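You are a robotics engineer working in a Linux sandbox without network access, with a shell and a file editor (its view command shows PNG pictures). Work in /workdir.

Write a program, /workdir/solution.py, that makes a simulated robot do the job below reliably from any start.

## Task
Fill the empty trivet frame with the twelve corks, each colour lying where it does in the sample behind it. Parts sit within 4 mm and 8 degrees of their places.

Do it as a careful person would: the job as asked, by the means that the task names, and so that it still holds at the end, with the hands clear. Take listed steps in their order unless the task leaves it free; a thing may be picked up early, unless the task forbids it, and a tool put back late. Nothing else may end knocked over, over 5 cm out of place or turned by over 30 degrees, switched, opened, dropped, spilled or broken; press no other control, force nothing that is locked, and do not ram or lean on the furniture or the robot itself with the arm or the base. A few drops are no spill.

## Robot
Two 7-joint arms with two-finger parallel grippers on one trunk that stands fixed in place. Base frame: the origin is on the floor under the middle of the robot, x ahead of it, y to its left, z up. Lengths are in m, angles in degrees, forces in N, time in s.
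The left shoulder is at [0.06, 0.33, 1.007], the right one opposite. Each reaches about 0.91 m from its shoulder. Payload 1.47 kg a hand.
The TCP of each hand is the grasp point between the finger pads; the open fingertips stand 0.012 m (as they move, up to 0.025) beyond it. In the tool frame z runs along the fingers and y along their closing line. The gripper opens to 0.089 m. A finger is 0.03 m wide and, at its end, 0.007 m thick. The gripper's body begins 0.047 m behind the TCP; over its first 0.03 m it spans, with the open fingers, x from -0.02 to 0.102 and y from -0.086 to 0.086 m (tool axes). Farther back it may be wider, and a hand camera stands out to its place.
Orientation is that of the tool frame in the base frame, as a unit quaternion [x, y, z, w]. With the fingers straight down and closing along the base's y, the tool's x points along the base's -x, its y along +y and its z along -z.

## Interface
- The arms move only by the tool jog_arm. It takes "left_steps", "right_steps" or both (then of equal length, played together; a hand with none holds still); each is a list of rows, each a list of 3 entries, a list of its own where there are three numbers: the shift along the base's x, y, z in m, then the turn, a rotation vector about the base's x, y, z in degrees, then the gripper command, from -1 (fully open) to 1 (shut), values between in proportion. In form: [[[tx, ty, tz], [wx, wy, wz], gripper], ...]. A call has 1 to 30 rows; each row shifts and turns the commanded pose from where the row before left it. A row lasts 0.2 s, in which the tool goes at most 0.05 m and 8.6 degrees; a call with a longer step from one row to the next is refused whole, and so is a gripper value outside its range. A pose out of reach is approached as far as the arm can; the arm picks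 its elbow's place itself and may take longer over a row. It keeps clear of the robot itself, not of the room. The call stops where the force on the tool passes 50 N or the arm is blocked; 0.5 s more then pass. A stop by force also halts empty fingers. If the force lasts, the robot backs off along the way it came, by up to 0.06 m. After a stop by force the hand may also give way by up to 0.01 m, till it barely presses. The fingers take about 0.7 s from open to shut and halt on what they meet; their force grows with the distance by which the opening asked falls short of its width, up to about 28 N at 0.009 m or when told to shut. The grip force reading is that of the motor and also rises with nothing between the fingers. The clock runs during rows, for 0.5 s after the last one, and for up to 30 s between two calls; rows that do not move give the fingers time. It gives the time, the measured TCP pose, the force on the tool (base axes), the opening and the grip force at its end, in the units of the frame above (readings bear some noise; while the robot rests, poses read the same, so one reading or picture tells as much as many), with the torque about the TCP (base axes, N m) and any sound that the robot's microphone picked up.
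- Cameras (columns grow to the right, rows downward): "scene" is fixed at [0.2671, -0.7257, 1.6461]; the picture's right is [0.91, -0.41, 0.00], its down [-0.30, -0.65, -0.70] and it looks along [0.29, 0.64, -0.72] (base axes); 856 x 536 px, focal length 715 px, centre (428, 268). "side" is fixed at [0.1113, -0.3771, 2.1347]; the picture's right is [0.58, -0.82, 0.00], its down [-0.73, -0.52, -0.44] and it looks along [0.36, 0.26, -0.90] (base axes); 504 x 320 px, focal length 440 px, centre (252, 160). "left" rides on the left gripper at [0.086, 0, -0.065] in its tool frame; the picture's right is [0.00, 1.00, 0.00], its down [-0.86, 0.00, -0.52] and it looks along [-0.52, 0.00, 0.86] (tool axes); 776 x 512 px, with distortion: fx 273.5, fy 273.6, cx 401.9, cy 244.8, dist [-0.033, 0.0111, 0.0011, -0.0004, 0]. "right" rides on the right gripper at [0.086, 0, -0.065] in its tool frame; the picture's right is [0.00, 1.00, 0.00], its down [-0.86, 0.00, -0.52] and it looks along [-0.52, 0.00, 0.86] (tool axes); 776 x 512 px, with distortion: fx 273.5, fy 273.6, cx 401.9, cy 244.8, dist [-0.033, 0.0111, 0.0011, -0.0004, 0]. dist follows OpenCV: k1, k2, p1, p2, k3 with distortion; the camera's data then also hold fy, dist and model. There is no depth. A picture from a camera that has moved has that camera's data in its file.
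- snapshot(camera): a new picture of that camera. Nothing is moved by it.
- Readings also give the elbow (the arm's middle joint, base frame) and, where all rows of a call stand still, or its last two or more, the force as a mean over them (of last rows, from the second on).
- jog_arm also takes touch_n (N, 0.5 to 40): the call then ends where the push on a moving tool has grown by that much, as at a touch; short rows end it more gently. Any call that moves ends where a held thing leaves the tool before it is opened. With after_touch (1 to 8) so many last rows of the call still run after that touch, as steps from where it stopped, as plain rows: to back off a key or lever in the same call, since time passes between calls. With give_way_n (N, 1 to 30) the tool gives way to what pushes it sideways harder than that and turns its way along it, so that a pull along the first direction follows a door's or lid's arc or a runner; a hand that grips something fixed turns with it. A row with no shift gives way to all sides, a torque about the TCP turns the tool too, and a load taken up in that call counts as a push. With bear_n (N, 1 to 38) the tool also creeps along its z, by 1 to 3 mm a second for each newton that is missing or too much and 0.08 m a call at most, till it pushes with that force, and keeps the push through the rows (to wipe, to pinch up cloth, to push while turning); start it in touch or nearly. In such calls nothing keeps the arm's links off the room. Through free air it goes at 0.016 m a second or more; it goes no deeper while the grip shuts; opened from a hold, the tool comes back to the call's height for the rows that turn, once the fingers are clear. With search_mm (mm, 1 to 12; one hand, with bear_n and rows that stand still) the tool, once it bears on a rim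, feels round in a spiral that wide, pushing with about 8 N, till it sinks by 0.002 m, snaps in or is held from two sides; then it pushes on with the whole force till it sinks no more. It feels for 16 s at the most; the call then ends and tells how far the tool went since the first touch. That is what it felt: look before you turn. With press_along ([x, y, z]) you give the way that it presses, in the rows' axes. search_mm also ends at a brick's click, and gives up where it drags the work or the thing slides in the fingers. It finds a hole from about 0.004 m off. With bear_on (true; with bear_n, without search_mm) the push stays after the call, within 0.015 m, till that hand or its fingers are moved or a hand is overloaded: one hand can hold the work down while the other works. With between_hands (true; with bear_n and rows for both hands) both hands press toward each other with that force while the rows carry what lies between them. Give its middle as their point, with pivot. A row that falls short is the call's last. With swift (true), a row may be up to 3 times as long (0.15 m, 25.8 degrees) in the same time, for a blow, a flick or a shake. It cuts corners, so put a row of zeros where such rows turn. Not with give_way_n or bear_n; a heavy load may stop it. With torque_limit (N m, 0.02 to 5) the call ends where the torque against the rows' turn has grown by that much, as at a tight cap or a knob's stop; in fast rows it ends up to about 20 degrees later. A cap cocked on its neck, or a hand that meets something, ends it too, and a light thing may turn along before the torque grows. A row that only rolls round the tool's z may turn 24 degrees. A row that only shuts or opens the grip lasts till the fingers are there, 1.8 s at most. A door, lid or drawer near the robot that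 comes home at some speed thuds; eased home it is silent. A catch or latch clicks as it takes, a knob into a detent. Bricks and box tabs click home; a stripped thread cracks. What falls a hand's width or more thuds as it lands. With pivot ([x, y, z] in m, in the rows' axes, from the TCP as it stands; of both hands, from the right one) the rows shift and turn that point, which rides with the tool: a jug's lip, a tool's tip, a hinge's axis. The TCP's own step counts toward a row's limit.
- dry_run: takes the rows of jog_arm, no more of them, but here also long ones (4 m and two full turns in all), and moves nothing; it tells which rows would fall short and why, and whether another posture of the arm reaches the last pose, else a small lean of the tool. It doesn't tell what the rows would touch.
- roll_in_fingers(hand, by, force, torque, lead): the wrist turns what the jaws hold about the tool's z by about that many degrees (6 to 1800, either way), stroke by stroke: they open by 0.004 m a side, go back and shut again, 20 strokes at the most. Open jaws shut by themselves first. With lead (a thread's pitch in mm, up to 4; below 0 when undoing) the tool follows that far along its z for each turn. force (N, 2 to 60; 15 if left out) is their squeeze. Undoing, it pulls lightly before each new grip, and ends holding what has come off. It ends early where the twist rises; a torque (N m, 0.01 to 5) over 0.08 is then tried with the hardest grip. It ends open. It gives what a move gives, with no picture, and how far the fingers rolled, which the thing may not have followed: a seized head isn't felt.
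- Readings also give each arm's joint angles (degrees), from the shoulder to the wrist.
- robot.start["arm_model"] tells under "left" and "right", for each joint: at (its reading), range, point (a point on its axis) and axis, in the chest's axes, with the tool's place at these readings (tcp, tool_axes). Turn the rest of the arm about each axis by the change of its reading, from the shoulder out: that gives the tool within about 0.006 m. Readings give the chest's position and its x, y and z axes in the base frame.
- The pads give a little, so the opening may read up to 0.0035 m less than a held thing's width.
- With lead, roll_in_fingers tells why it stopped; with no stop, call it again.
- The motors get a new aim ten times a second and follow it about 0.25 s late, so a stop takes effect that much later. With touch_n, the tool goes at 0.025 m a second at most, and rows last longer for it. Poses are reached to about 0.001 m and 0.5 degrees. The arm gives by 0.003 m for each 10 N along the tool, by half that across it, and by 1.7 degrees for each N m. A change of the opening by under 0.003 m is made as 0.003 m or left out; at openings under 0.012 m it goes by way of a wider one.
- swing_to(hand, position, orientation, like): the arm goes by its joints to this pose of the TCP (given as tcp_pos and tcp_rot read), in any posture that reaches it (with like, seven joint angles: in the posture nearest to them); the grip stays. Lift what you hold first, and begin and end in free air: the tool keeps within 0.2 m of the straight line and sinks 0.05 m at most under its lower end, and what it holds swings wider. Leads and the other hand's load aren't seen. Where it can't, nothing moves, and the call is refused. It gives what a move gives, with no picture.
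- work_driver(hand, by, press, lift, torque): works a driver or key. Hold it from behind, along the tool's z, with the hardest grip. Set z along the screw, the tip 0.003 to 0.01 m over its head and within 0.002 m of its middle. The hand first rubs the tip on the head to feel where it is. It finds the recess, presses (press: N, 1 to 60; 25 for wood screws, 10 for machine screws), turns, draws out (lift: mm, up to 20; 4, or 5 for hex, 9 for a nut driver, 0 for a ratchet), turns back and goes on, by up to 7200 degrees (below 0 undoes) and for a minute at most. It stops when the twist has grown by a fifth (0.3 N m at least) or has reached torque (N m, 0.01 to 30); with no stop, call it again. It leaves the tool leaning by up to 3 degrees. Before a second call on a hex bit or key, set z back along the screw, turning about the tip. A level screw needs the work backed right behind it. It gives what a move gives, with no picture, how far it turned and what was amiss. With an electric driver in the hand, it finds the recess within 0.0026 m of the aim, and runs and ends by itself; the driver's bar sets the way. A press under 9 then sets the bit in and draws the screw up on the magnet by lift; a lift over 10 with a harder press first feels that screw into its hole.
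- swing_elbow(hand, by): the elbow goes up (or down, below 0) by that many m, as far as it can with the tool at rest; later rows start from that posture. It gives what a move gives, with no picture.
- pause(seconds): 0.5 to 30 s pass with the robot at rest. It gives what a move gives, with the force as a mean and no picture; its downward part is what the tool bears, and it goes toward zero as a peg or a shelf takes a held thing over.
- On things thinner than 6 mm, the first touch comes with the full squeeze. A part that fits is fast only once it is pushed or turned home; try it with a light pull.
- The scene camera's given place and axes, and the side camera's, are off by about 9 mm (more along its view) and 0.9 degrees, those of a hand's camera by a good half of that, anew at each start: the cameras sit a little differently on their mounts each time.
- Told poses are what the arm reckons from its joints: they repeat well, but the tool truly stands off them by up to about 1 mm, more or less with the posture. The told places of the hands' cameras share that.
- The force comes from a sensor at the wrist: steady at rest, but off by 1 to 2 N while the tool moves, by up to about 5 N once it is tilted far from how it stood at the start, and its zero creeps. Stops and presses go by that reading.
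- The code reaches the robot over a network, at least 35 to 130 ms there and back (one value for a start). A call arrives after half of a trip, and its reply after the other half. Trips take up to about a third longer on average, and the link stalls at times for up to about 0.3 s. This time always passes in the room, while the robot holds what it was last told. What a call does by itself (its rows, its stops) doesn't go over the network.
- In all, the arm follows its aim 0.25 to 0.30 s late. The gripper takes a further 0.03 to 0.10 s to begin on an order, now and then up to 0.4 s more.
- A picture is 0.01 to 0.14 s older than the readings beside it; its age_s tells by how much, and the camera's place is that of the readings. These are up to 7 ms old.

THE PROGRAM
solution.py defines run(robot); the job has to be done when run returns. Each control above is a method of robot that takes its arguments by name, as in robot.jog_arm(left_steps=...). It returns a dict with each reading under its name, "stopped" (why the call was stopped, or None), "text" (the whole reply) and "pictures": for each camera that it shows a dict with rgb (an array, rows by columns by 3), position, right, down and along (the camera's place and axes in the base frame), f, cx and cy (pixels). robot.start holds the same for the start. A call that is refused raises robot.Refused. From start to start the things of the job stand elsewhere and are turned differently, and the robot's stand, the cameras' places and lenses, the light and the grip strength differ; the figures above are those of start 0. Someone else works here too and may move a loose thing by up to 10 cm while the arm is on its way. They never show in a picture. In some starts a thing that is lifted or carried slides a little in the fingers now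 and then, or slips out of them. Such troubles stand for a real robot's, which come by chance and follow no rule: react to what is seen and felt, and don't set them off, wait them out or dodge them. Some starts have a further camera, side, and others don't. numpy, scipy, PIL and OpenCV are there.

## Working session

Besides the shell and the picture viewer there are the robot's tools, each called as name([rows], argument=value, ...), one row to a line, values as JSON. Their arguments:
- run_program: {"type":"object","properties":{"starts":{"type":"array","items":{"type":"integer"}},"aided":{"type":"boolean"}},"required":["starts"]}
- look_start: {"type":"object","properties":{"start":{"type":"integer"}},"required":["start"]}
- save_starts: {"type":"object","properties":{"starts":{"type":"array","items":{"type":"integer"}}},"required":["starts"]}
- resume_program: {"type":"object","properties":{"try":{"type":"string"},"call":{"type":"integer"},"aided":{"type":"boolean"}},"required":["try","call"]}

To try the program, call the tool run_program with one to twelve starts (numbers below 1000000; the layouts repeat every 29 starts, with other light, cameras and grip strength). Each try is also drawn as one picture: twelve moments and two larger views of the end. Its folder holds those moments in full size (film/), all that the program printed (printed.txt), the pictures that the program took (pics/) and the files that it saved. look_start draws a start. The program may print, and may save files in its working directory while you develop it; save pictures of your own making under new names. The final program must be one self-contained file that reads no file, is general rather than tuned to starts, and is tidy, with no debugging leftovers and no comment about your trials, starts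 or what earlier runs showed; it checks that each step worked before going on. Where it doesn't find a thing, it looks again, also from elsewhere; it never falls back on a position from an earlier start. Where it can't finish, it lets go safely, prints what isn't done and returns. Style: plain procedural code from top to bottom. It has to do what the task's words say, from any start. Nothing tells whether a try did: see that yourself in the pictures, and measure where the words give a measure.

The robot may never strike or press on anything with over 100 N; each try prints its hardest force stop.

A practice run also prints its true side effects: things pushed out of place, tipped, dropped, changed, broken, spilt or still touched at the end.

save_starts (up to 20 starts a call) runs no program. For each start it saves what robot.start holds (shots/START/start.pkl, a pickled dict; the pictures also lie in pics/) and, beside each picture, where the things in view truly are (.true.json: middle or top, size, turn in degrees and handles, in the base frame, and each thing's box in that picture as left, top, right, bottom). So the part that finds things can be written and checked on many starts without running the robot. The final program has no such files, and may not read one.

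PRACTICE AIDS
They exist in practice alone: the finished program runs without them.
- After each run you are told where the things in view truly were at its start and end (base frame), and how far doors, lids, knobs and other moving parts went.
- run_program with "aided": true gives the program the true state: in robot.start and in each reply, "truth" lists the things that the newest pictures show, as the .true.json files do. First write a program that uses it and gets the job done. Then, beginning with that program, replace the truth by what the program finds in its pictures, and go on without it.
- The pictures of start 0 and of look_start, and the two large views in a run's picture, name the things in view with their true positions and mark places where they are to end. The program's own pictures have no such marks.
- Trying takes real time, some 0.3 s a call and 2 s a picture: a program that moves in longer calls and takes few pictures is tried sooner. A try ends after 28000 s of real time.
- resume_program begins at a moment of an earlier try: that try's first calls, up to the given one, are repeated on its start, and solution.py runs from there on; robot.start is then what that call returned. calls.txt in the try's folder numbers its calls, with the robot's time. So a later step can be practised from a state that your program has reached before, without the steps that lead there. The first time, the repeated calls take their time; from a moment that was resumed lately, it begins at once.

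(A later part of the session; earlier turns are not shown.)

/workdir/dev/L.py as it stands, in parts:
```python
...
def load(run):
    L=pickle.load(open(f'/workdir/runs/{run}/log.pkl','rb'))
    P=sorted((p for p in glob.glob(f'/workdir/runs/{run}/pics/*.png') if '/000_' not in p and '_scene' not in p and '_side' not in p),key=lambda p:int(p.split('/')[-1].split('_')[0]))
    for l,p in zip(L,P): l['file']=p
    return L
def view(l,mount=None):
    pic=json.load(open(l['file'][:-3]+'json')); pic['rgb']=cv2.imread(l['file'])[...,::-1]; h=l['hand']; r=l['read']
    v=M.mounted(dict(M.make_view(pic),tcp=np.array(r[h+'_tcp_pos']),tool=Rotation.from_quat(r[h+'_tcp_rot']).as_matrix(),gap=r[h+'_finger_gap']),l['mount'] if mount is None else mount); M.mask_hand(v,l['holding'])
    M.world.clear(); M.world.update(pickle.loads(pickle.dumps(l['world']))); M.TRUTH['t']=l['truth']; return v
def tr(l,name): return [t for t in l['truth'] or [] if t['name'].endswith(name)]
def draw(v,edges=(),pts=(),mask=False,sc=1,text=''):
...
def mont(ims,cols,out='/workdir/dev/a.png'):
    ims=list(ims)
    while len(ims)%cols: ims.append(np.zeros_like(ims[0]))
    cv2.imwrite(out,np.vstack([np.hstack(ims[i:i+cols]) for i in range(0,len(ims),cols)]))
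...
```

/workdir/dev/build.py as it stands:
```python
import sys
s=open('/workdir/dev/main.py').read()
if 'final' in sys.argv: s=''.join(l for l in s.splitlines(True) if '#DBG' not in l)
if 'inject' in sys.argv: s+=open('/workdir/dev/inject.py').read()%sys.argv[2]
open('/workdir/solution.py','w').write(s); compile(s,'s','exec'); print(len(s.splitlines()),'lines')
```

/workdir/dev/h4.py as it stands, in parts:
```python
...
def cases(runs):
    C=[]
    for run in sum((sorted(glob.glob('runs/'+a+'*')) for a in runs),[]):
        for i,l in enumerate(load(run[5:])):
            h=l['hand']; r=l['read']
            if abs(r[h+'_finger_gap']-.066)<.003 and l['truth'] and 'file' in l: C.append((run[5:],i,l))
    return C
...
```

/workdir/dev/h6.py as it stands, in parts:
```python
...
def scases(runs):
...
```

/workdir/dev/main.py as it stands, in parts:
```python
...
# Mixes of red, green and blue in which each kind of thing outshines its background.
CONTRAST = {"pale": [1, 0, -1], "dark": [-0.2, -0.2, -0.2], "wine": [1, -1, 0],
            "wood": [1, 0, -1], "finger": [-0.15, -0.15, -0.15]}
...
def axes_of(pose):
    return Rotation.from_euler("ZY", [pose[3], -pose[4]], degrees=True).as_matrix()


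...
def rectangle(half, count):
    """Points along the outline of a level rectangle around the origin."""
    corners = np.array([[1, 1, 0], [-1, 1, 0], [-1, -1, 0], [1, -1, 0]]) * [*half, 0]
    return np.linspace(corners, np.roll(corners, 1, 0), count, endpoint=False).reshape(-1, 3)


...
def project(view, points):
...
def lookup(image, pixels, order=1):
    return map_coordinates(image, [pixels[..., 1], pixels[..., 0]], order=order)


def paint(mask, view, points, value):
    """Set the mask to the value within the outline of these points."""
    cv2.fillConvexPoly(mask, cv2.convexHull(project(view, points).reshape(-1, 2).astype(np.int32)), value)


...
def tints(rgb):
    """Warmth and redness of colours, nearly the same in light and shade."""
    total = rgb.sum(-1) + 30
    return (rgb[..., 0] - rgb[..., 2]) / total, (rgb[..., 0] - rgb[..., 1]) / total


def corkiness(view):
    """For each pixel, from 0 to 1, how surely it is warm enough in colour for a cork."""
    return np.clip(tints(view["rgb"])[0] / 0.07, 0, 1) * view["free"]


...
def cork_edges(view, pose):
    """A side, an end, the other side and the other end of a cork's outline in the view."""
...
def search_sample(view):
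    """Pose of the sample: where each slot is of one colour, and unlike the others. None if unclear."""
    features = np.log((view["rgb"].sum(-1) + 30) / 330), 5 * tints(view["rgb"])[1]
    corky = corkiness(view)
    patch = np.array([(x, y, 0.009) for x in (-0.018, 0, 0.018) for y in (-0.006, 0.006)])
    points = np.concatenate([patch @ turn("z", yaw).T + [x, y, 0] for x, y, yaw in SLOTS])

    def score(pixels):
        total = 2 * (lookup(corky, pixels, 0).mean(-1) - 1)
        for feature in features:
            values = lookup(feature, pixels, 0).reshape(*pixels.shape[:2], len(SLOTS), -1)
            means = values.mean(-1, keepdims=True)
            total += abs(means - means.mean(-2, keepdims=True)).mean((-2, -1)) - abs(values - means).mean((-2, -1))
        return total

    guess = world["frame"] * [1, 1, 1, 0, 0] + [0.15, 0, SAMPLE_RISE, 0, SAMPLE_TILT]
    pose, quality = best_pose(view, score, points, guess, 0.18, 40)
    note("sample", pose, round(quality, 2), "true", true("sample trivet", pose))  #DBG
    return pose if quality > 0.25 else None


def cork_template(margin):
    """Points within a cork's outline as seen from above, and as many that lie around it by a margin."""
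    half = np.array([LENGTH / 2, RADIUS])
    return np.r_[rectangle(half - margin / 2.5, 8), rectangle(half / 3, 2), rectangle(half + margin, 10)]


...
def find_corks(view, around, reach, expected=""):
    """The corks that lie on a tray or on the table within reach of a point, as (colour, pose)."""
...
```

```bash
cd /workdir; cat dev/h6.py; echo ------; cat dev/L.py; echo -----; cat dev/s.py; ls runs | tail -30
```

```text
import sys; sys.path.insert(0,'dev')
from L import *
import h4
from multiprocessing import Pool
def scases(runs):
    C=[]
    for run in sum((sorted(glob.glob('runs/'+a+'*')) for a in runs),[]):
        T=open(run+'/log.txt').read().splitlines(); L=load(run[5:]); n=0
        for k,line in enumerate(T[:-1]):
            w=line.split()
            if w[1:2]==['look'] and 'cork?' in T[k+1]:
                l=L[int(w[2])]
                if l['read'][l['hand']+'_finger_gap']>.08 and l['truth'] and 'file' in l and n<5: C.append((run[5:],int(w[2]),l)); n+=1
    return C
def sone(c):
    run,i,l=c; v=view(l); target=v['tcp']+v['tool']@M.sight_point(.24,-.15); F=M.find_corks(v,target,.2); out=[]
    T=tr(l,' cork')
    for n,p in F:
        t=min(T,key=lambda t:np.linalg.norm(t['centre']-p[:3]),default=None)
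        d=np.linalg.norm(t['centre']-p[:3]) if t else 1
        out.append((run,i,'false' if d>.015 else 'colour' if t['name'][:4]!=n else 'ok',n,d,p))
    for t in T:
        g=np.r_[t['centre'],t['yaw']+90,0]
        if g[2]<.777 and abs(g[:2]-target[:2]).max()<.19 and M.lookup(v['free'],M.project(v,M.cork_edges(v,g)[...,0,:])).min()>.99 and not any(np.linalg.norm(p[:3]-g[:3])<.015 for _,p in F): out.append((run,i,'miss',t['name'][:4],0,g))
    return out
def sreport(C):
    with Pool(2) as P: E=sum(P.map(sone,C),[])
    d=np.array([e[4] for e in E if e[2]=='ok']); print('survey views',len(C),'ok',len(d),'err',(np.percentile(d,[50,95,100])*1e3).round(1))
    for e in E:
        if e[2]!='ok': print('   ',e)
if __name__=='__main__':
    sreport(scases(sys.argv[1:])); h4.report(h4.cases(sys.argv[1:]))
------
"""load logged views with the current program's functions"""
import sys,pickle,glob,json,os,importlib.util
import numpy as np,cv2
from scipy.spatial.transform import Rotation
os.makedirs('/tmp/w',exist_ok=True); _c=os.getcwd(); os.chdir('/tmp/w')
spec=importlib.util.spec_from_file_location('M','/workdir/dev/main.py'); M=importlib.util.module_from_spec(spec); spec.loader.exec_module(M); os.chdir(_c)
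M.note=lambda *a:None
np.set_printoptions(precision=3,suppress=True,linewidth=220)
def load(run):
    L=pickle.load(open(f'/workdir/runs/{run}/log.pkl','rb'))
    P=sorted((p for p in glob.glob(f'/workdir/runs/{run}/pics/*.png') if '/000_' not in p and '_scene' not in p and '_side' not in p),key=lambda p:int(p.split('/')[-1].split('_')[0]))
    for l,p in zip(L,P): l['file']=p
    return L
def view(l,mount=None):
    pic=json.load(open(l['file'][:-3]+'json')); pic['rgb']=cv2.imread(l['file'])[...,::-1]; h=l['hand']; r=l['read']
    v=M.mounted(dict(M.make_view(pic),tcp=np.array(r[h+'_tcp_pos']),tool=Rotation.from_quat(r[h+'_tcp_rot']).as_matrix(),gap=r[h+'_finger_gap']),l['mount'] if mount is None else mount); M.mask_hand(v,l['holding'])
    M.world.clear(); M.world.update(pickle.loads(pickle.dumps(l['world']))); M.TRUTH['t']=l['truth']; return v
def tr(l,name): return [t for t in l['truth'] or [] if t['name'].endswith(name)]
def draw(v,edges=(),pts=(),mask=False,sc=1,text=''):
    im=np.clip(v['rgb'],0,255)[...,::-1].astype('uint8').copy()
    if mask: im[...,1]=np.where(v['free']>0,im[...,1],np.minimum(255,im[...,1].astype(int)+40))
    im=cv2.resize(im,None,fx=sc,fy=sc,interpolation=cv2.INTER_CUBIC)
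    for p in [e[...,0,:] for e in edges]+list(pts):
        for u in M.project(v,np.array(p)).reshape(-1,2):
            if abs(u).max()<3000: cv2.circle(im,tuple(np.round((u+.5)*sc-.5).astype(int)),1,(255,255,0),-1)
    cv2.putText(im,str(text),(5,20),0,0.6,(0,255,255),2)
    return im
def mont(ims,cols,out='/workdir/dev/a.png'):
    ims=list(ims)
    while len(ims)%cols: ims.append(np.zeros_like(ims[0]))
    cv2.imwrite(out,np.vstack([np.hstack(ims[i:i+cols]) for i in range(0,len(ims),cols)]))
if __name__=='__main__':
    cols,sc=int(sys.argv[1]),float(sys.argv[2]); ims=[];C={}
    for f in sys.argv[3:]:
        r,ns=f.split(':')
        if r not in C: C[r]=load(r)
        for n in ns.split(','):
            v=view(C[r][int(n)]); ims.append(draw(v,sc=sc,text=r+':'+n))
    mont(ims,cols)
-----
import sys,re,glob
for r in sorted(sum((glob.glob('/workdir/runs/'+a+'*') for a in sys.argv[1:]),[])):
    T=open(r+'/log.txt').read()
    print(r.split('/')[-1],'t',T.splitlines()[-1].split()[0],'| probes',' '.join('%s:%s'%m for m in re.findall(r'PROBE (\d+) (\S+)',T)))
    if '-l' in sys.argv: print('   low',' '.join('%s:%.0f/%.0f(%s)'%(a,float(b),float(c),','.join(x.strip('.') for x in d.split())) for a,b,c,d in re.findall(r'LOWERED (\d+) to (\S+) planned (\S+) lean/tilt \[(.*?)\]',T)))
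    for l in T.splitlines():
        if re.search('SETBACK|REFUSED|NOTE',l): print('  ',l[:150])
012_start11
012_start13
012_start14
012_start4
012_start6
012_start7
012_start8
012_start9
013_start14
013_start16
013_start18
013_start19
013_start4
013_start6
013_start7
013_start9
014_start1
014_start10
014_start2
014_start8
015_start8
016_start8
017_start29
017_start31
017_start33
017_start37
017_start40
017_start43
017_start44
017_start46
```

```bash
cd /workdir; time python dev/h6.py 012 014 017 2>&1 | tail -30; grep -h " sample " runs/01[2-7]*/log.txt | awk '{for(i=1;i<=NF;i++) if($i=="true") printf "%s ", $(i-1)}'; echo
```

```text
survey views 71 ok 364 err [1.7 3.7 5.5]
    ('014_start8', 15, 'miss', 'pale', 0, array([0.67 , 0.33 , 0.776, 1.   , 0.   ]))
pale 243 miss 0 mean [ 0.01 -0.04 -0.17 -0.14] sd [0.47 0.39 0.37 1.2 ] max [ 1.   1.2  1.2 10.3]
dark 243 miss 6 mean [ 0.13 -0.05 -0.29 -0.05] sd [0.5  0.45 0.33 0.37] max [1.3 1.3 1.  1. ]
wine 267 miss 0 mean [-0.34  0.03  0.26 -0.  ] sd [0.55 0.44 0.53 0.41] max [1.5 1.3 1.2 1. ]
  bad [('014_start1', 134, 'pale'), ('014_start2', 213, 'dark'), ('017_start33', 29, 'dark')]
0.53 0.5 0.51 0.49 0.56 0.42 0.47 0.47 0.53 0.5 0.53 0.52 0.58 0.52 0.47 0.5 0.58 0.36 0.47 0.56 0.4 0.4 0.47 0.3 0.52 0.47 0.52 0.5 0.56 0.52 0.55 0.52 0.42 0.53 0.54 0.45 0.54 0.42 0.5 0.25 0.27 0.23 0.51 0.36 0.41 0.39 0.58 0.51 0.5 0.5 0.57 0.54 0.56 0.57 0.51 0.53 0.55 0.57 0.58 0.59 0.5 0.52 0.55 0.56 0.53 0.57 0.35 0.56 0.43 
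real	0m56.203s
user	1m42.486s
sys	0m8.099s
```

```bash
cd /workdir; cat dev/h4.py; python dev/L.py 2 1 017_start33:29,30 014_start1:134 014_start2:213; grep -n -A4 "look 29" runs/017_start33/log.txt; grep -l " 0.23 true" runs/01*/log.txt; grep -h -B1 -A1 " sample " runs/014_start2/log.txt | cut -c1-330 | head -20
```

```text
"""benchmark of find_corks on logged close looks and survey looks"""
import sys; sys.path.insert(0,'dev')
from L import *
from multiprocessing import Pool
def cases(runs):
    C=[]
    for run in sum((sorted(glob.glob('runs/'+a+'*')) for a in runs),[]):
        for i,l in enumerate(load(run[5:])):
            h=l['hand']; r=l['read']
            if abs(r[h+'_finger_gap']-.066)<.003 and l['truth'] and 'file' in l: C.append((run[5:],i,l))
    return C
def one(c):
    run,i,l=c; v=view(l); t=min(tr(l,' cork'),key=lambda t:np.linalg.norm(np.array(t['centre'])-v['tcp']-v['tool']@[0,0,.063]))
    if t['centre'][2]>0.777: return None
    g=np.r_[t['centre'],t['yaw']+90,0]; name=t['name'][:4]; out=[]
    rng=np.random.default_rng(i)
    for k in range(3):
        S=[p for n,p in M.find_corks(v,g+np.r_[rng.normal(0,.002,3),rng.normal(0,3),0],0.012,name) if n==name]
        out.append((run,i,name,*(np.r_[(S[0][:3]-g[:3])@v['tool']*1e3,(S[0][3]-g[3]+90)%180-90] if S else [np.nan]*4)))
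    return out
def report(C):
    with Pool(8) as P: E=sum((e for e in P.map(one,C) if e),[])
    for c in ('pale','dark','wine'):
        a=np.array([e[3:] for e in E if e[2]==c]); print(c,len(a),'miss',np.isnan(a[:,0]).sum(),'mean',np.nanmean(a,0).round(2),'sd',np.nanstd(a,0).round(2),'max',np.nanmax(abs(a),0).round(1))
    print('  bad',sorted({e[:3] for e in E if np.isnan(e[3]) or abs(np.array(e[3:6])).max()>2.5 or abs(e[6])>5}))
if __name__=='__main__': report(cases(sys.argv[1:]))
209: 245.2 look 29
210- 245.2   cork? dark 0.15/0.59/-0.6 [ 0.5035 -0.1936  0.7763 -6.9742  0.    ] 0.58 [0.5 1.  1.  0.5] true [0.503, -0.194, 0.776, -7.0, 90]
211- 246.6    jog right [ 0.503 -0.194  0.829] err [-0.3 -0.1  0.1] gap 0.066 F [0.5, 0.0, -0.2] J [  2  11  15 129  -4  41 -63]  
212- 248.5    jog right [ 0.503 -0.194  0.799] err [-0.2  0.1 -0. ] gap 0.066 F [0.3, 0.0, 0.1] J [  2  15  15 130  -7  36 -61]  
213- 249.5    gap 0.035 0.048 27.7 
runs/014_start2/log.txt
  46.8 look 7
  46.8 sample [ 0.8374  0.0394  0.8362 11.     52.    ] 0.5 true [0.855, 0.039, 0.831, 11.0, 0]
  46.8 pattern ['wine', 'wine', 'dark', 'pale', 'pale', 'wine', 'dark', 'pale', 'wine', 'pale', 'dark', 'dark'] ['0.20/1.20/-5.6', '0.19/1.20/-5.6', '0.12/0.65/-0.2', '0.06/0.33/3.6', '0.10/0.38/3.0', '0.20/1.15/-5.2', '0.13/0.66/-0.4', '0.05/0.25/4.4', '0.20/1.18/-5.4', '0.09/0.41/2.7', '0.13/0.65/-0.3', '0.12/0.66/-0.4']
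--
  49.5 look 8
  49.5 sample [ 0.8374  0.0394  0.8362 11.     52.    ] 0.25 true [0.855, 0.039, 0.831, 11.0, 0]
  49.5 pattern ['wine', 'wine', 'dark', '', 'pale', 'wine', 'dark', 'pale', 'wine', 'pale', 'dark', 'dark'] ['0.20/1.17/-5.2', '0.20/1.17/-5.2', '0.12/0.66/-0.2', '-0.01/0.82/-1.3', '0.04/-0.06/7.5', '0.19/1.18/-5.3', '0.13/0.65/-0.2', '0.07/0.24/4.5', '0.18/1.26/-6.3', '0.09/0.28/4.1', '0.13/0.66/-0.2', '0.13/0.66/-0.2']
--
  52.4 look 9
  52.4 sample [ 0.8374  0.0414  0.8362 11.     52.    ] 0.27 true [0.855, 0.039, 0.831, 11.0, 0]
  52.4 pattern ['wine', 'wine', 'dark', '', 'pale', 'wine', 'dark', 'pale', 'wine', 'pale', 'dark', 'dark'] ['0.20/1.17/-5.2', '0.19/1.18/-5.3', '0.13/0.66/-0.2', '-0.01/1.29/-5.9', '0.08/0.26/4.2', '0.19/1.09/-4.5', '0.11/0.68/-0.7', '0.11/0.38/2.9', '0.19/1.18/-5.5', '0.10/0.37/3.2', '0.13/0.66/-0.3', '0.13/0.66/-0.3']
--
  55.1 look 10
  55.1 sample [ 0.8374  0.0394  0.8362 12.     52.    ] 0.23 true [0.855, 0.039, 0.831, 11.0, 0]
  55.1 SETBACK the sample could not be read
  58.5 rest left [-18.2, -20.4, -5.0, 131.8, -1.9, 68.3, -112.2] None
--
  67.4 look 12
  67.4 sample [ 0.836   0.0389  0.8362 11.     52.    ] 0.51 true [0.855, 0.039, 0.831, 11.0, 0]
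  67.4 pattern ['wine', 'wine', 'dark', 'pale', 'pale', 'wine', 'dark', 'pale', 'wine', 'pale', 'dark', 'dark'] ['0.20/1.18/-5.5', '0.20/1.18/-5.5', '0.12/0.63/-0.2', '0.08/0.33/3.5', '0.10/0.35/3.2', '0.20/1.17/-5.4', '0.12/0.64/-0.3', '0.09/0.34/3.4', '0.21/1.13/-5.1', '0.13/0.39/2.8', '0.13/0.63/-0.3', '0.12/0.64/-0.3']
```

View /workdir/dev/a.png

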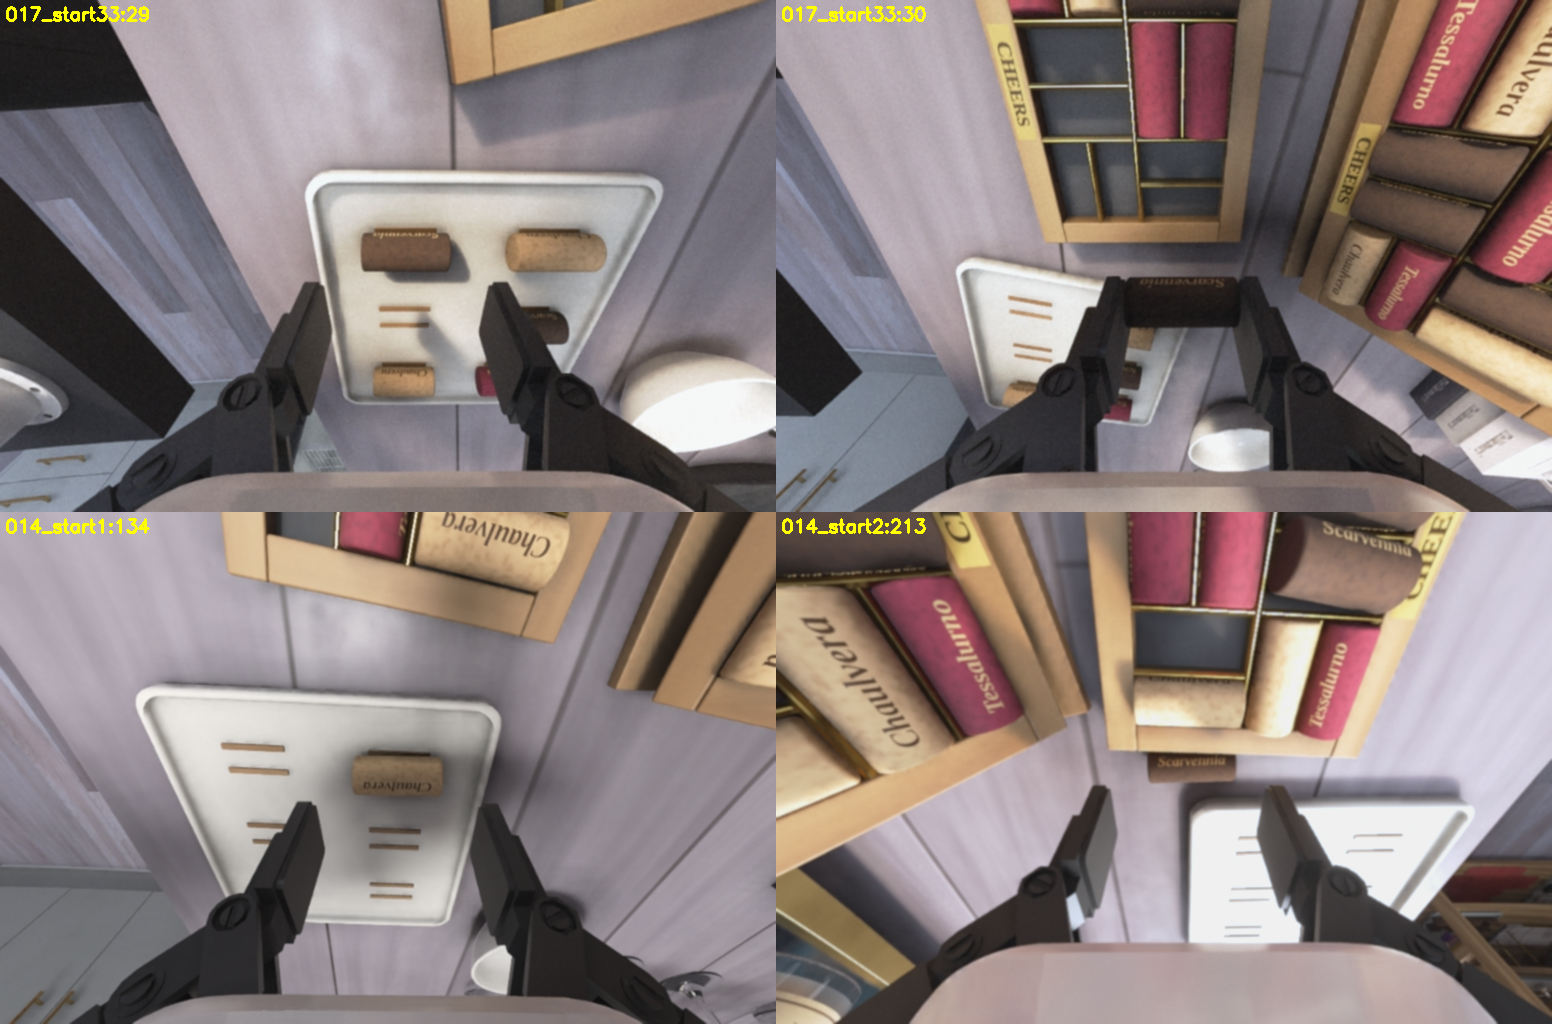

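```bash
cd /workdir; cat > dev/t1.py <<'E'
import sys; sys.path.insert(0,'dev')
from L import *
L=load('017_start33'); l=L[29]; v=view(l)
M.note=lambda *a:print(*a)
t=min(tr(l,' cork'),key=lambda t:np.linalg.norm(np.array(t['centre'])-v['tcp']-v['tool']@[0,0,.063]))
g=np.r_[t['centre'],t['yaw']+90,0]; rng=np.random.default_rng(29)
for k in range(6):
    print(k,M.find_corks(v,g+np.r_[rng.normal(0,.002,3),rng.normal(0,3),0],0.012,'dark'))
w=M.tints(v['rgb'])[0]
im=draw(v,[M.cork_edges(v,g)],sc=3)[550:950,1000:1500]
c=cv2.resize((M.corkiness(v)*255).astype('uint8'),None,fx=3,fy=3)[550:950,1000:1500]
ww=cv2.resize(np.clip(w*1000+50,0,255).astype('uint8'),None,fx=3,fy=3)[550:950,1000:1500]
mont([im,np.dstack([c]*3),np.dstack([ww]*3)],3)
print(np.median(w[290:300,380:430]), np.median(w[200:220,380:430]))
E
python dev/t1.py
```

```text
0 []
1 []
2 []
3 []
4 []
  cork? dark 0.15/0.62/-0.8 [ 0.503 -0.194  0.776 -6.975  0.   ] 0.61 [0.5 1.  1.  0.5] true [0.503, -0.194, 0.776, -7.0, 90]
5 [('dark', array([ 0.503, -0.194,  0.776, -6.975,  0.   ]))]
0.035111554 0.027213097
```

View /workdir/dev/a.png

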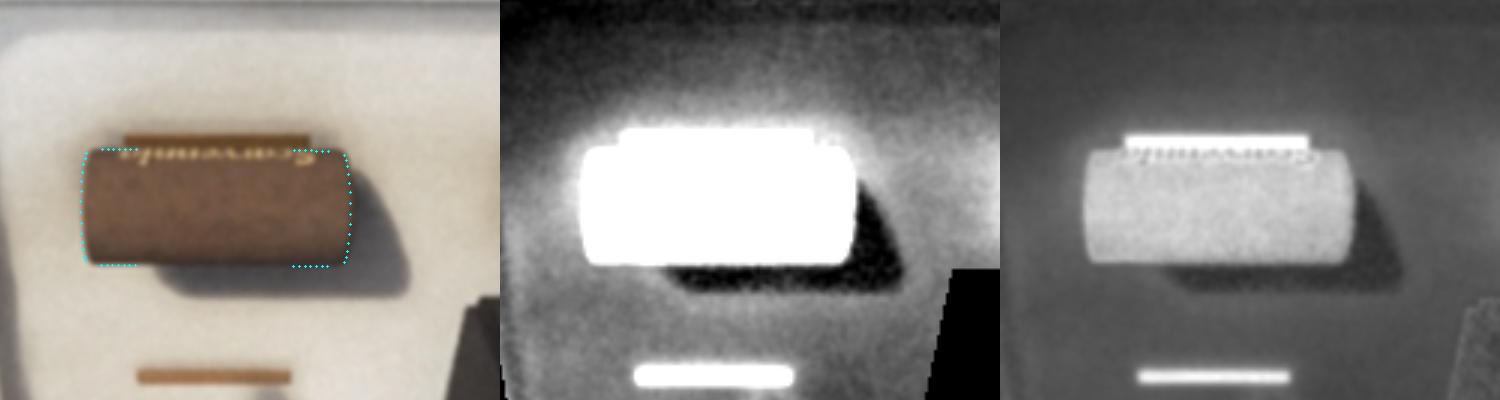

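```bash
cd /workdir; nproc; cat > dev/t2.py <<'E'
import sys; sys.path.insert(0,'dev')
from L import *
import h4,h6
C=[c for c in h4.cases(['012','014','017']) if min(tr(c[2],' cork'),key=lambda t:np.linalg.norm(np.array(t['centre'])-np.array(c[2]['read'][c[2]['hand']+'_tcp_pos'])+[0,0,.063]))['name'].startswith('dark')]
import warnings; warnings.simplefilter('ignore')
def rep(C):
    from multiprocessing import Pool
    with Pool(2) as P: E=sum((e for e in P.map(h4.one,C) if e),[])
    a=np.array([e[3:] for e in E if e[2]=='dark']); print(len(a),'miss',np.isnan(a[:,0]).sum(),'mean',np.nanmean(a,0).round(2),'sd',np.nanstd(a,0).round(2),'max',np.nanmax(abs(a),0).round(1), sorted({e[:2] for e in E if np.isnan(e[3])}))
for mix in ([-.2,-.2,-.2],[.1,-.2,-.45],[.4,-.2,-.7],[.6,-.2,-.8],[.7,-.1,-.9]):
    M.CONTRAST['dark']=mix; print(mix,end=' '); rep(C)
E
python dev/t2.py
```

```text
2
[-0.2, -0.2, -0.2] 243 miss 6 mean [ 0.13 -0.05 -0.29 -0.05] sd [0.5  0.45 0.33 0.37] max [1.3 1.3 1.  1. ] [('014_start2', 213), ('017_start33', 29)]
[0.1, -0.2, -0.45] 243 miss 3 mean [ 0.12 -0.05 -0.27 -0.05] sd [0.5  0.45 0.33 0.37] max [1.3 1.3 0.9 1. ] [('014_start2', 213)]
[0.4, -0.2, -0.7] 243 miss 3 mean [ 0.09 -0.05 -0.22 -0.05] sd [0.5  0.45 0.33 0.35] max [1.3 1.3 0.9 1. ] [('014_start2', 213)]
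[0.6, -0.2, -0.8] 243 miss 3 mean [ 0.04 -0.05 -0.17 -0.05] sd [0.5  0.45 0.33 0.35] max [1.3 1.2 0.8 0.9] [('014_start2', 213)]
[0.7, -0.1, -0.9] 243 miss 3 mean [-0.02 -0.05 -0.1  -0.04] sd [0.5  0.44 0.34 0.34] max [1.3 1.2 0.8 0.9] [('014_start2', 213)]
```

```bash
cd /workdir; sed -i 's/"dark": \[-0.2, -0.2, -0.2\]/"dark": [0.6, -0.2, -0.8]/' dev/main.py; cat > dev/t3.py <<'E'
import sys; sys.path.insert(0,'dev')
from L import *
import h4,h6
from multiprocessing import Pool
S=h6.scases(['012','014','017']); C=h4.cases(['012','014','017'])
RAMPS=[(0,.07),(.01,.08),(.02,.08),(.02,.1),(.03,.1)]
def one(c):
    run,i,l=c; v=view(l); w=M.tints(v['rgb'])[0]; pts=M.cork_template(.008); wt=np.repeat([2,-2],len(pts)//2)/len(pts); out=[]
    for t in tr(l,' cork'):
        g=np.r_[t['centre'],t['yaw']+90,0]
        if g[2]<.777 and np.linalg.norm(g[:3]-v['eye'])<(.33 if v['gap']>.08 else .2) and M.lookup(v['free'],M.project(v,M.cork_edges(v,g)[...,0,:])).min()>.99:
            px=M.project(v,g[:3]+pts@M.axes_of(g).T)
            out.append([M.lookup(np.clip((w-a)/(b-a),0,1)*v['free'],px,0)@wt for a,b in RAMPS])
    return out
for name,X in (('survey',S),('close',C)):
    with Pool(2) as P: a=np.array(sum(P.map(one,X),[]))
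    print(name,len(a)); print(np.percentile(a,[0,1,5,50],axis=0).round(2))
E
python dev/t3.py
```

```text
survey 363
[[0.46 0.38 0.34 0.3  0.28]
 [0.61 0.57 0.54 0.49 0.44]
 [0.72 0.82 0.83 0.74 0.7 ]
 [0.85 0.97 1.   0.98 0.99]]
close 595
[[0.45 0.53 0.57 0.58 0.58]
 [0.5  0.62 0.66 0.68 0.68]
 [0.61 0.69 0.72 0.74 0.73]
 [0.84 0.93 0.97 0.93 0.93]]
```

```bash
cd /workdir; cat > dev/t4.py <<'E'
import sys; sys.path.insert(0,'dev')
from L import *
from multiprocessing import Pool
def one(run):
    L=load(run[5:]); T=open(run+'/log.txt').read().splitlines(); out=[]
    for k,line in enumerate(T[:-1]):
        w=line.split()
        if w[1:2]==['look'] and ' sample ' in T[k+1] and len(out)<2:
            l=L[int(w[2])]; v=view(l); Q=[]
            M.note=lambda *a:Q.append(a[2])
            p=M.search_sample(v)
            if p is None: continue
            # blank the sample and search again
            M.paint(v['free'],v,p[:3]+M.rectangle(M.RIM_OUTER*[1,.5],1)@M.axes_of(p).T+M.axes_of(p)@[0,.045,0],0)
            M.search_sample(v)
            M.paint(v['free'],v,p[:3]+M.rectangle(M.RIM_OUTER,1)@M.axes_of(p).T,0)
            M.search_sample(v); out.append(Q)
    return out
with Pool(2) as P: a=np.array(sum(P.map(one,sorted(glob.glob('runs/01[247]*'))),[]))
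print(np.percentile(a,[0,50,100],axis=0))
E
time python dev/t4.py
```

```text
[[ 0.28 -0.53 -0.88]
 [ 0.52 -0.31 -0.7 ]
 [ 0.59 -0.13 -0.49]]
real	0m49.954s
user	1m20.799s
sys	0m10.492s
```

```bash
cd /workdir; sed -i 's/return pose if quality > 0.25 else None/return pose if quality > 0.15 else None/' dev/main.py; python dev/build.py inject "0.15,0.3,0.06"
```

```text
1002 lines
```

run_program(starts=[30,32,34,35], aided=true)

```text
start 30: the program ran to its end; ended at 819 s after 455 calls; force stops 0; side effects: none; picture: runs/018_start30/film.png
truly, at the start (base frame, m): trivet frame middle [0.657, -0.115, 0.771], turned -92.0 degrees; wine-stained cork middle [0.558, -0.35, 0.776], turned -89.0 degrees; pale cork middle [0.535, 0.177, 0.776], turned -89.0 degrees; dark cork middle [0.642, -0.349, 0.776], turned -89.0 degrees; dark cork middle [0.536, 0.053, 0.776], turned -89.0 degrees; pale cork middle [0.62, 0.054, 0.776], turned -89.0 degrees; wine-stained cork middle [0.619, 0.178, 0.776], turned -89.0 degrees; pale cork middle [0.559, -0.412, 0.776], turned -89.0 degrees; dark cork middle [0.557, -0.288, 0.776], turned -89.0 degrees; wine-stained cork middle [0.535, 0.115, 0.776], turned -89.0 degrees; wine-stained cork middle [0.643, -0.411, 0.776], turned -89.0 degrees; dark cork middle [0.619, 0.116, 0.776], turned -89.0 degrees; pale cork middle [0.641, -0.287, 0.776], turned -89.0 degrees; cork tray middle [0.577, 0.115, 0.766], turned -89.0 degrees; cork tray middle [0.6, -0.35, 0.766], turned -89.0 degrees; record brush middle [0.79, 0.2, 0.771], turned -98.0 degrees
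truly, at the end (base frame, m): trivet frame middle [0.657, -0.115, 0.771], turned -92.0 degrees; wine-stained cork middle [0.643, -0.166, 0.782], turned 178.0 degrees; pale cork middle [0.646, -0.062, 0.782], turned 178.0 degrees; dark cork middle [0.684, -0.076, 0.782], turned -92.0 degrees; dark cork middle [0.632, -0.101, 0.782], turned -92.0 degrees; pale cork middle [0.685, -0.051, 0.782], turned -92.0 degrees; wine-stained cork middle [0.62, -0.061, 0.782], turned -2.0 degrees; pale cork middle [0.617, -0.165, 0.782], turned 177.0 degrees; dark cork middle [0.682, -0.154, 0.782], turned -93.0 degrees; wine-stained cork middle [0.695, -0.116, 0.782], turned -2.0 degrees; wine-stained cork middle [0.67, -0.115, 0.782], turned 178.0 degrees; dark cork middle [0.631, -0.127, 0.782], turned -92.0 degrees; pale cork middle [0.681, -0.18, 0.782], turned -92.0 degrees; cork tray middle [0.6, -0.35, 0.766], turned -89.0 degrees; dip dish middle [0.77, -0.46, 0.78], turned -90.0 degrees
truly, parts that move: left table drawer slides from 0 (shut) to 330 (open) mm: 0 at the start, 0 to 0 on the way, 0 at the end
All twelve corks are seated as in the sample.

start 32: the program ran to its end; ended at 1138 s after 627 calls; force stops 0; side effects: none; picture: runs/018_start32/film.png
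truly, at the start (base frame, m): trivet frame middle [0.657, -0.033, 0.771], turned -84.0 degrees; wine-stained cork middle [0.551, -0.253, 0.776], turned -92.0 degrees; pale cork middle [0.527, 0.261, 0.776], turned -90.0 degrees; dark cork middle [0.635, -0.256, 0.776], turned -92.0 degrees; dark cork middle [0.528, 0.137, 0.776], turned -90.0 degrees; pale cork middle [0.612, 0.137, 0.776], turned -90.0 degrees; wine-stained cork middle [0.611, 0.261, 0.776], turned -90.0 degrees; pale cork middle [0.549, -0.315, 0.776], turned -92.0 degrees; dark cork middle [0.554, -0.191, 0.776], turned -92.0 degrees; wine-stained cork middle [0.528, 0.199, 0.776], turned -90.0 degrees; wine-stained cork middle [0.633, -0.318, 0.776], turned -92.0 degrees; dark cork middle [0.612, 0.199, 0.776], turned -90.0 degrees; pale cork middle [0.638, -0.194, 0.776], turned -92.0 degrees; cork tray middle [0.57, 0.199, 0.766], turned -90.0 degrees; cork tray middle [0.593, -0.254, 0.766], turned -92.0 degrees
truly, at the end (base frame, m): trivet frame middle [0.657, -0.033, 0.771], turned -84.0 degrees; wine-stained cork middle [0.65, -0.086, 0.782], turned -174.0 degrees; pale cork middle [0.639, 0.018, 0.782], turned 6.0 degrees; dark cork middle [0.687, -0.068, 0.782], turned -84.0 degrees; dark cork middle [0.63, -0.023, 0.782], turned -84.0 degrees; pale cork middle [0.676, 0.034, 0.782], turned -84.0 degrees; wine-stained cork middle [0.696, -0.029, 0.782], turned 6.0 degrees; pale cork middle [0.689, -0.094, 0.782], turned -84.0 degrees; dark cork middle [0.633, -0.048, 0.782], turned -84.0 degrees; wine-stained cork middle [0.613, 0.015, 0.782], turned 6.0 degrees; wine-stained cork middle [0.67, -0.031, 0.782], turned -174.0 degrees; dark cork middle [0.679, 0.009, 0.782],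 turned -84.0 degrees; pale cork middle [0.624, -0.088, 0.782], turned -174.0 degrees; cork tray middle [0.593, -0.254, 0.766], turned -92.0 degrees; cork tray middle [0.57, 0.199, 0.766], turned -90.0 degrees; tumbler middle [0.78, -0.51, 0.806], turned -90.0 degrees
All twelve corks are seated as in the sample.

start 34: the program ran to its end; ended at 650 s after 368 calls; force stops 0; side effects: none; picture: runs/018_start34/film.png
truly, at the start (base frame, m): trivet frame middle [0.69, -0.12, 0.771], turned -90.0 degrees; wine-stained cork middle [0.608, -0.377, 0.776], turned -92.0 degrees; pale cork middle [0.602, 0.187, 0.776], turned -96.0 degrees; dark cork middle [0.692, -0.38, 0.776], turned -92.0 degrees; dark cork middle [0.588, 0.064, 0.776], turned -96.0 degrees; pale cork middle [0.672, 0.054, 0.776], turned -96.0 degrees; wine-stained cork middle [0.686, 0.178, 0.776], turned -96.0 degrees; pale cork middle [0.606, -0.439, 0.776], turned -92.0 degrees; dark cork middle [0.611, -0.315, 0.776], turned -92.0 degrees; wine-stained cork middle [0.595, 0.125, 0.776], turned -96.0 degrees; wine-stained cork middle [0.69, -0.442, 0.776], turned -92.0 degrees; dark cork middle [0.679, 0.116, 0.776], turned -96.0 degrees; pale cork middle [0.695, -0.318, 0.776], turned -92.0 degrees; cork tray middle [0.637, 0.121, 0.766], turned -96.0 degrees; cork tray middle [0.65, -0.379, 0.766], turned -92.0 degrees
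truly, at the end (base frame, m): trivet frame middle [0.69, -0.12, 0.771], turned -90.0 degrees; wine-stained cork middle [0.703, -0.12, 0.782], turned 180.0 degrees; pale cork middle [0.678, -0.069, 0.782], turned 0.0 degrees; dark cork middle [0.717, -0.081, 0.782], turned -90.0 degrees; dark cork middle [0.664, -0.133, 0.782], turned -90.0 degrees; pale cork middle [0.651, -0.172, 0.782], turned 180.0 degrees; wine-stained cork middle [0.652, -0.068, 0.782], turned 0.0 degrees; pale cork middle [0.716, -0.055, 0.782], turned -90.0 degrees; dark cork middle [0.716, -0.159, 0.782], turned -90.0 degrees; wine-stained cork middle [0.678, -0.171, 0.782], turned 180.0 degrees; wine-stained cork middle [0.73, -0.12, 0.782], turned 180.0 degrees; dark cork middle [0.664, -0.107, 0.782], turned -91.0 degrees; pale cork middle [0.716, -0.185, 0.782], turned -90.0 degrees; cork tray middle [0.65, -0.379, 0.766], turned -92.0 degrees
truly, parts that move: middle table drawer slides from 0 (shut) to 330 (open) mm: 0 at the start, 0 to 0 on the way, 0 at the end
All twelve corks are seated as in the sample.

start 35: the program ran to its end; ended at 741 s after 426 calls; force stops 0; side effects: none; picture: runs/018_start35/film.png
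truly, at the start (base frame, m): trivet frame middle [0.642, 0.094, 0.771], turned -90.0 degrees; wine-stained cork middle [0.557, -0.161, 0.776], turned -93.0 degrees; pale cork middle [0.53, 0.381, 0.776], turned -88.0 degrees; dark cork middle [0.64, -0.166, 0.776], turned -93.0 degrees; dark cork middle [0.534, 0.257, 0.776], turned -88.0 degrees; pale cork middle [0.618, 0.261, 0.776], turned -88.0 degrees; wine-stained cork middle [0.614, 0.385, 0.776], turned -88.0 degrees; pale cork middle [0.553, -0.223, 0.776], turned -93.0 degrees; dark cork middle [0.56, -0.099, 0.776], turned -93.0 degrees; wine-stained cork middle [0.532, 0.319, 0.776], turned -88.0 degrees; wine-stained cork middle [0.637, -0.228, 0.776], turned -93.0 degrees; dark cork middle [0.616, 0.323, 0.776], turned -88.0 degrees; pale cork middle [0.644, -0.104, 0.776], turned -93.0 degrees; cork tray middle [0.574, 0.321, 0.766], turned -88.0 degrees; cork tray middle [0.598, -0.164, 0.766], turned -93.0 degrees
truly, at the end (base frame, m): trivet frame middle [0.642, 0.094, 0.771], turned -90.0 degrees; wine-stained cork middle [0.681, 0.094, 0.782], turned 180.0 degrees; pale cork middle [0.668, 0.158, 0.782], turned -90.0 degrees; dark cork middle [0.616, 0.107, 0.782], turned -90.0 degrees; dark cork middle [0.668, 0.055, 0.782], turned -90.0 degrees; pale cork middle [0.629, 0.146, 0.782], turned -1.0 degrees; wine-stained cork middle [0.655, 0.094, 0.782], turned -1.0 degrees; pale cork middle [0.667, 0.029, 0.782], turned -90.0 degrees; dark cork middle [0.616, 0.081, 0.782], turned -90.0 degrees; wine-stained cork middle [0.604, 0.145, 0.782], turned 0.0 degrees; wine-stained cork middle [0.628, 0.042, 0.782], turned 180.0 degrees; dark cork middle [0.668, 0.132, 0.782], turned -90.0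 degrees; pale cork middle [0.603, 0.042, 0.782], turned 180.0 degrees; cork tray middle [0.574, 0.321, 0.766], turned -88.0 degrees; tumbler middle [0.78, -0.41, 0.806], turned -90.0 degrees; cork tray middle [0.598, -0.164, 0.766], turned -93.0 degrees
All twelve corks are seated as in the sample.
```

```bash
cd /workdir; python dev/s.py 018
```

```text
018_start30 t 819.5 | probes 0:-0.3 1:-0.7 2:5.7 2:-0.7 3:6.1 3:-0.6 4:-0.5 5:-0.7 6:-0.7 7:5.6 7:-0.7 8:5.8 8:5.6 8:-0.6 9:-0.5 10:-0.3 11:-0.8
     68.6 NOTE inject axial 0 -2.0
    104.3 NOTE inject frame [ 0.5301 -0.6095 -0.4325]
    111.0 SETBACK the frame is not where it was
    184.5 NOTE inject axial 2 -3.5
    233.2 NOTE inject axial 3 3.5
    281.6 NOTE inject slip at [-0.017  0.037  0.069]
    281.6 SETBACK the left hand did not get where it was going (injected slip)
    336.7 NOTE stray? pale [ 0.6358 -0.0577  0.7906  8.0439  0.    ] 0.88 true [0.63, -0.06, 0.793, 191.0, 89]
    382.4 NOTE inject frame [ 0.3383 -0.5861  0.3091]
    389.5 SETBACK the frame is not where it was
    523.0 NOTE inject axial 7 -4.6
    570.5 NOTE inject slip at [-0.018 -0.035  0.07 ]
    570.5 SETBACK the right hand did not get where it was going (injected slip)
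    623.9 NOTE stray? wine [ 0.6007 -0.1407  0.7906 78.9331  0.    ] 1.0 true [0.603, -0.139, 0.793, 263.0, 90]
    665.4 NOTE inject axial 8 -2.2
018_start32 t 1137.5 | probes 0:-0.0 1:-0.4 2:6.0 2:5.2 2:4.5 2:4.2 2:4.2 2:4.4 2:4.0 2:-0.5 3:6.1 3:-0.4 4:-0.5 5:5.4 5:5.3 5:-0.3 6:5.9 6:5.4 6:-0.1 7:5.7 7:-0.6 8:-0.3 9:26.5 9:5.1 9:5.1 9:4.8 9:5.0 9:4.9 9:5.7 9:5.9 9:-0.5 10:-0.5 11:5.6 11:5.9 11:-0.5
     69.0 NOTE inject axial 0 1.5
    141.1 NOTE inject axial 2 -3.9
    232.1 SETBACK a cork did not go into its slot
    289.2 NOTE stray? dark [0.6805 0.0074 0.791  3.9046 0.    ] 0.65 true [0.68, 0.009, 0.786, 6.0, 81]
    350.0 NOTE inject axial 3 3.5
    423.7 NOTE inject axial 5 -4.7
    495.9 NOTE inject axial 6 3.0
    558.8 NOTE inject axial 7 -4.0
    638.0 NOTE inject slip at [-0.03  -0.052  0.076]
    638.0 SETBACK the right hand did not get where it was going (injected slip)
    691.7 NOTE stray? pale [  0.6263  -0.0839   0.791  -82.0834   0.    ] 0.56 true [0.619, -0.089, 0.797, 263.0, 38]
    736.5 NOTE inject frame [-0.4562 -0.4598  0.6732]
    742.5 SETBACK the frame is not where it was
    796.6 NOTE inject slip at [-0.034 -0.056  0.057]
    796.6 SETBACK the right hand did not get where it was going (injected slip)
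    851.0 NOTE stray? pale [  0.6265  -0.0826   0.791  -88.1556   0.    ] 0.78 true [0.625, -0.088, 0.786, -88.0, 79]
    975.3 NOTE inject axial 9 -2.6
   1071.3 NOTE inject axial 11 -4.2
018_start34 t 649.9 | probes 0:-0.1 1:6.2 1:0.0 2:5.4 2:5.5 2:0.1 3:0.3 4:5.6 4:5.9 4:-0.0 5:-0.5 6:-0.0 7:-0.1 8:0.2 9:0.2 10:-0.0 11:0.2
     96.9 NOTE inject axial 1 3.4
    149.1 NOTE inject slip at [ 0.027 -0.08   0.086]
    149.1 SETBACK the right hand did not get where it was going (injected slip)
    196.2 SETBACK a cork could not be taken by its ends
    232.5 NOTE inject axial 2 3.0
    295.8 NOTE inject frame [-0.3562  0.2308  0.0183]
    298.1 SETBACK the frame is not where it was
    373.4 NOTE inject axial 4 -4.4
018_start35 t 740.8 | probes 0:5.8 0:5.7 0:4.7 0:4.6 0:-0.5 1:-0.6 2:-0.6 3:4.6 3:4.3 3:4.7 3:4.6 3:-0.6 4:-0.8 5:-0.7 6:-0.8 7:4.8 7:-1.2 8:-1.0 9:5.0 9:-1.2 10:5.1 10:5.3 10:5.1 10:5.2 10:-1.1 11:-1.0
     69.7 NOTE inject slip at [-0.012 -0.193  0.064]
     69.7 SETBACK the right hand did not get where it was going (injected slip)
    106.2 NOTE inject axial 0 -3.1
    275.4 NOTE inject axial 3 -2.9
    465.4 NOTE inject axial 7 -1.5
    538.7 NOTE inject axial 9 3.0
    589.5 NOTE inject slip at [-0.01  -0.229  0.067]
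    589.5 SETBACK the right hand did not get where it was going (injected slip)
    610.9 NOTE inject axial 10 2.7
```

View /workdir/runs/018_start32/film.png

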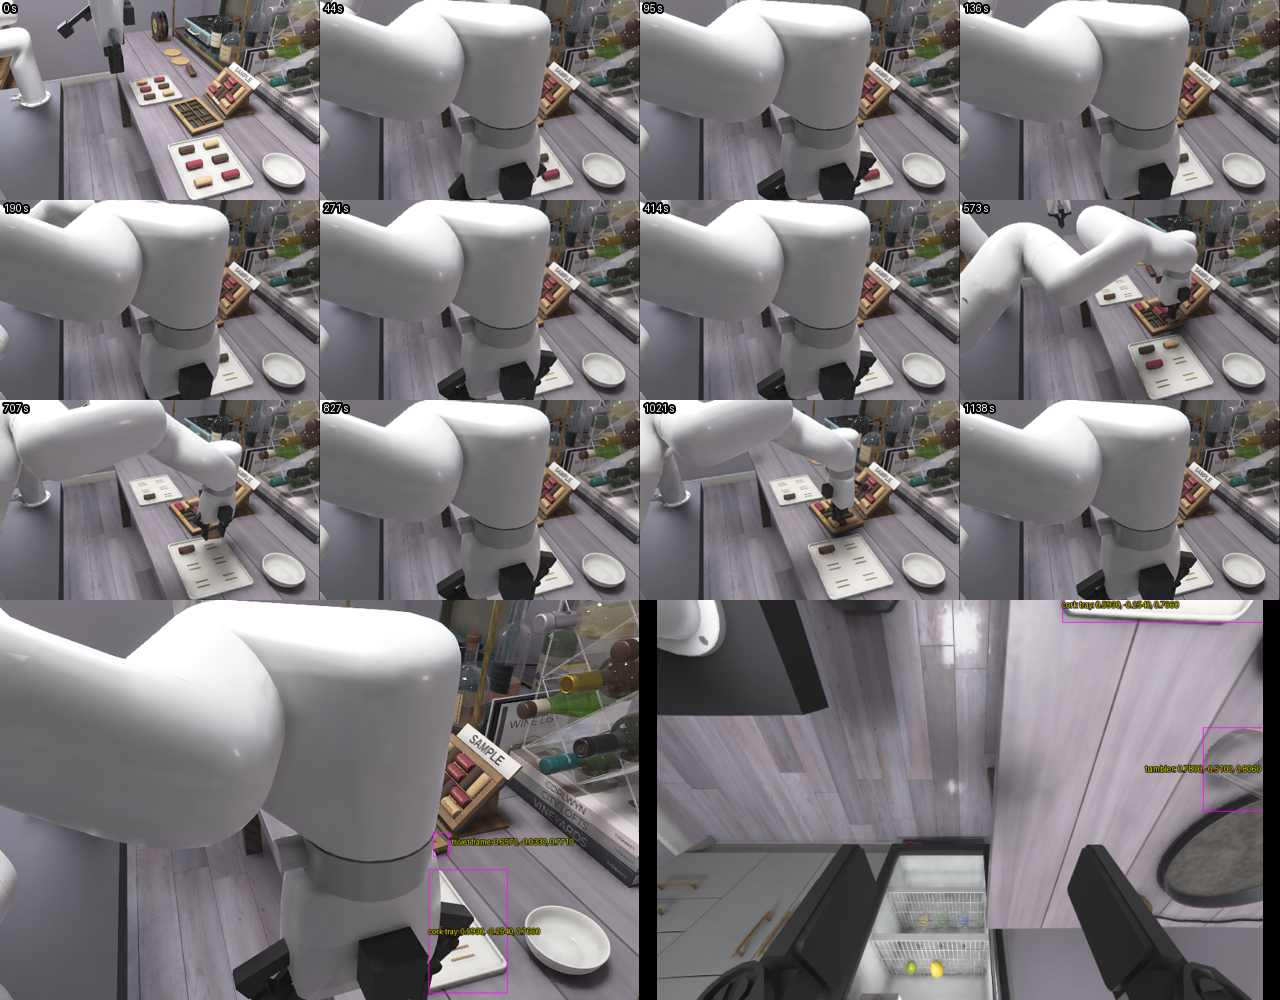

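```bash
cd /workdir; python - <<'E'
import sys; sys.path.insert(0,'dev')
from L import *
ims=[]
for r in ('018_start30','018_start32','018_start34','018_start35'):
    L=load(r); ims.append(draw(view(L[-1]),text=r))
mont(ims,2)
E
```

```text
(no output)
```

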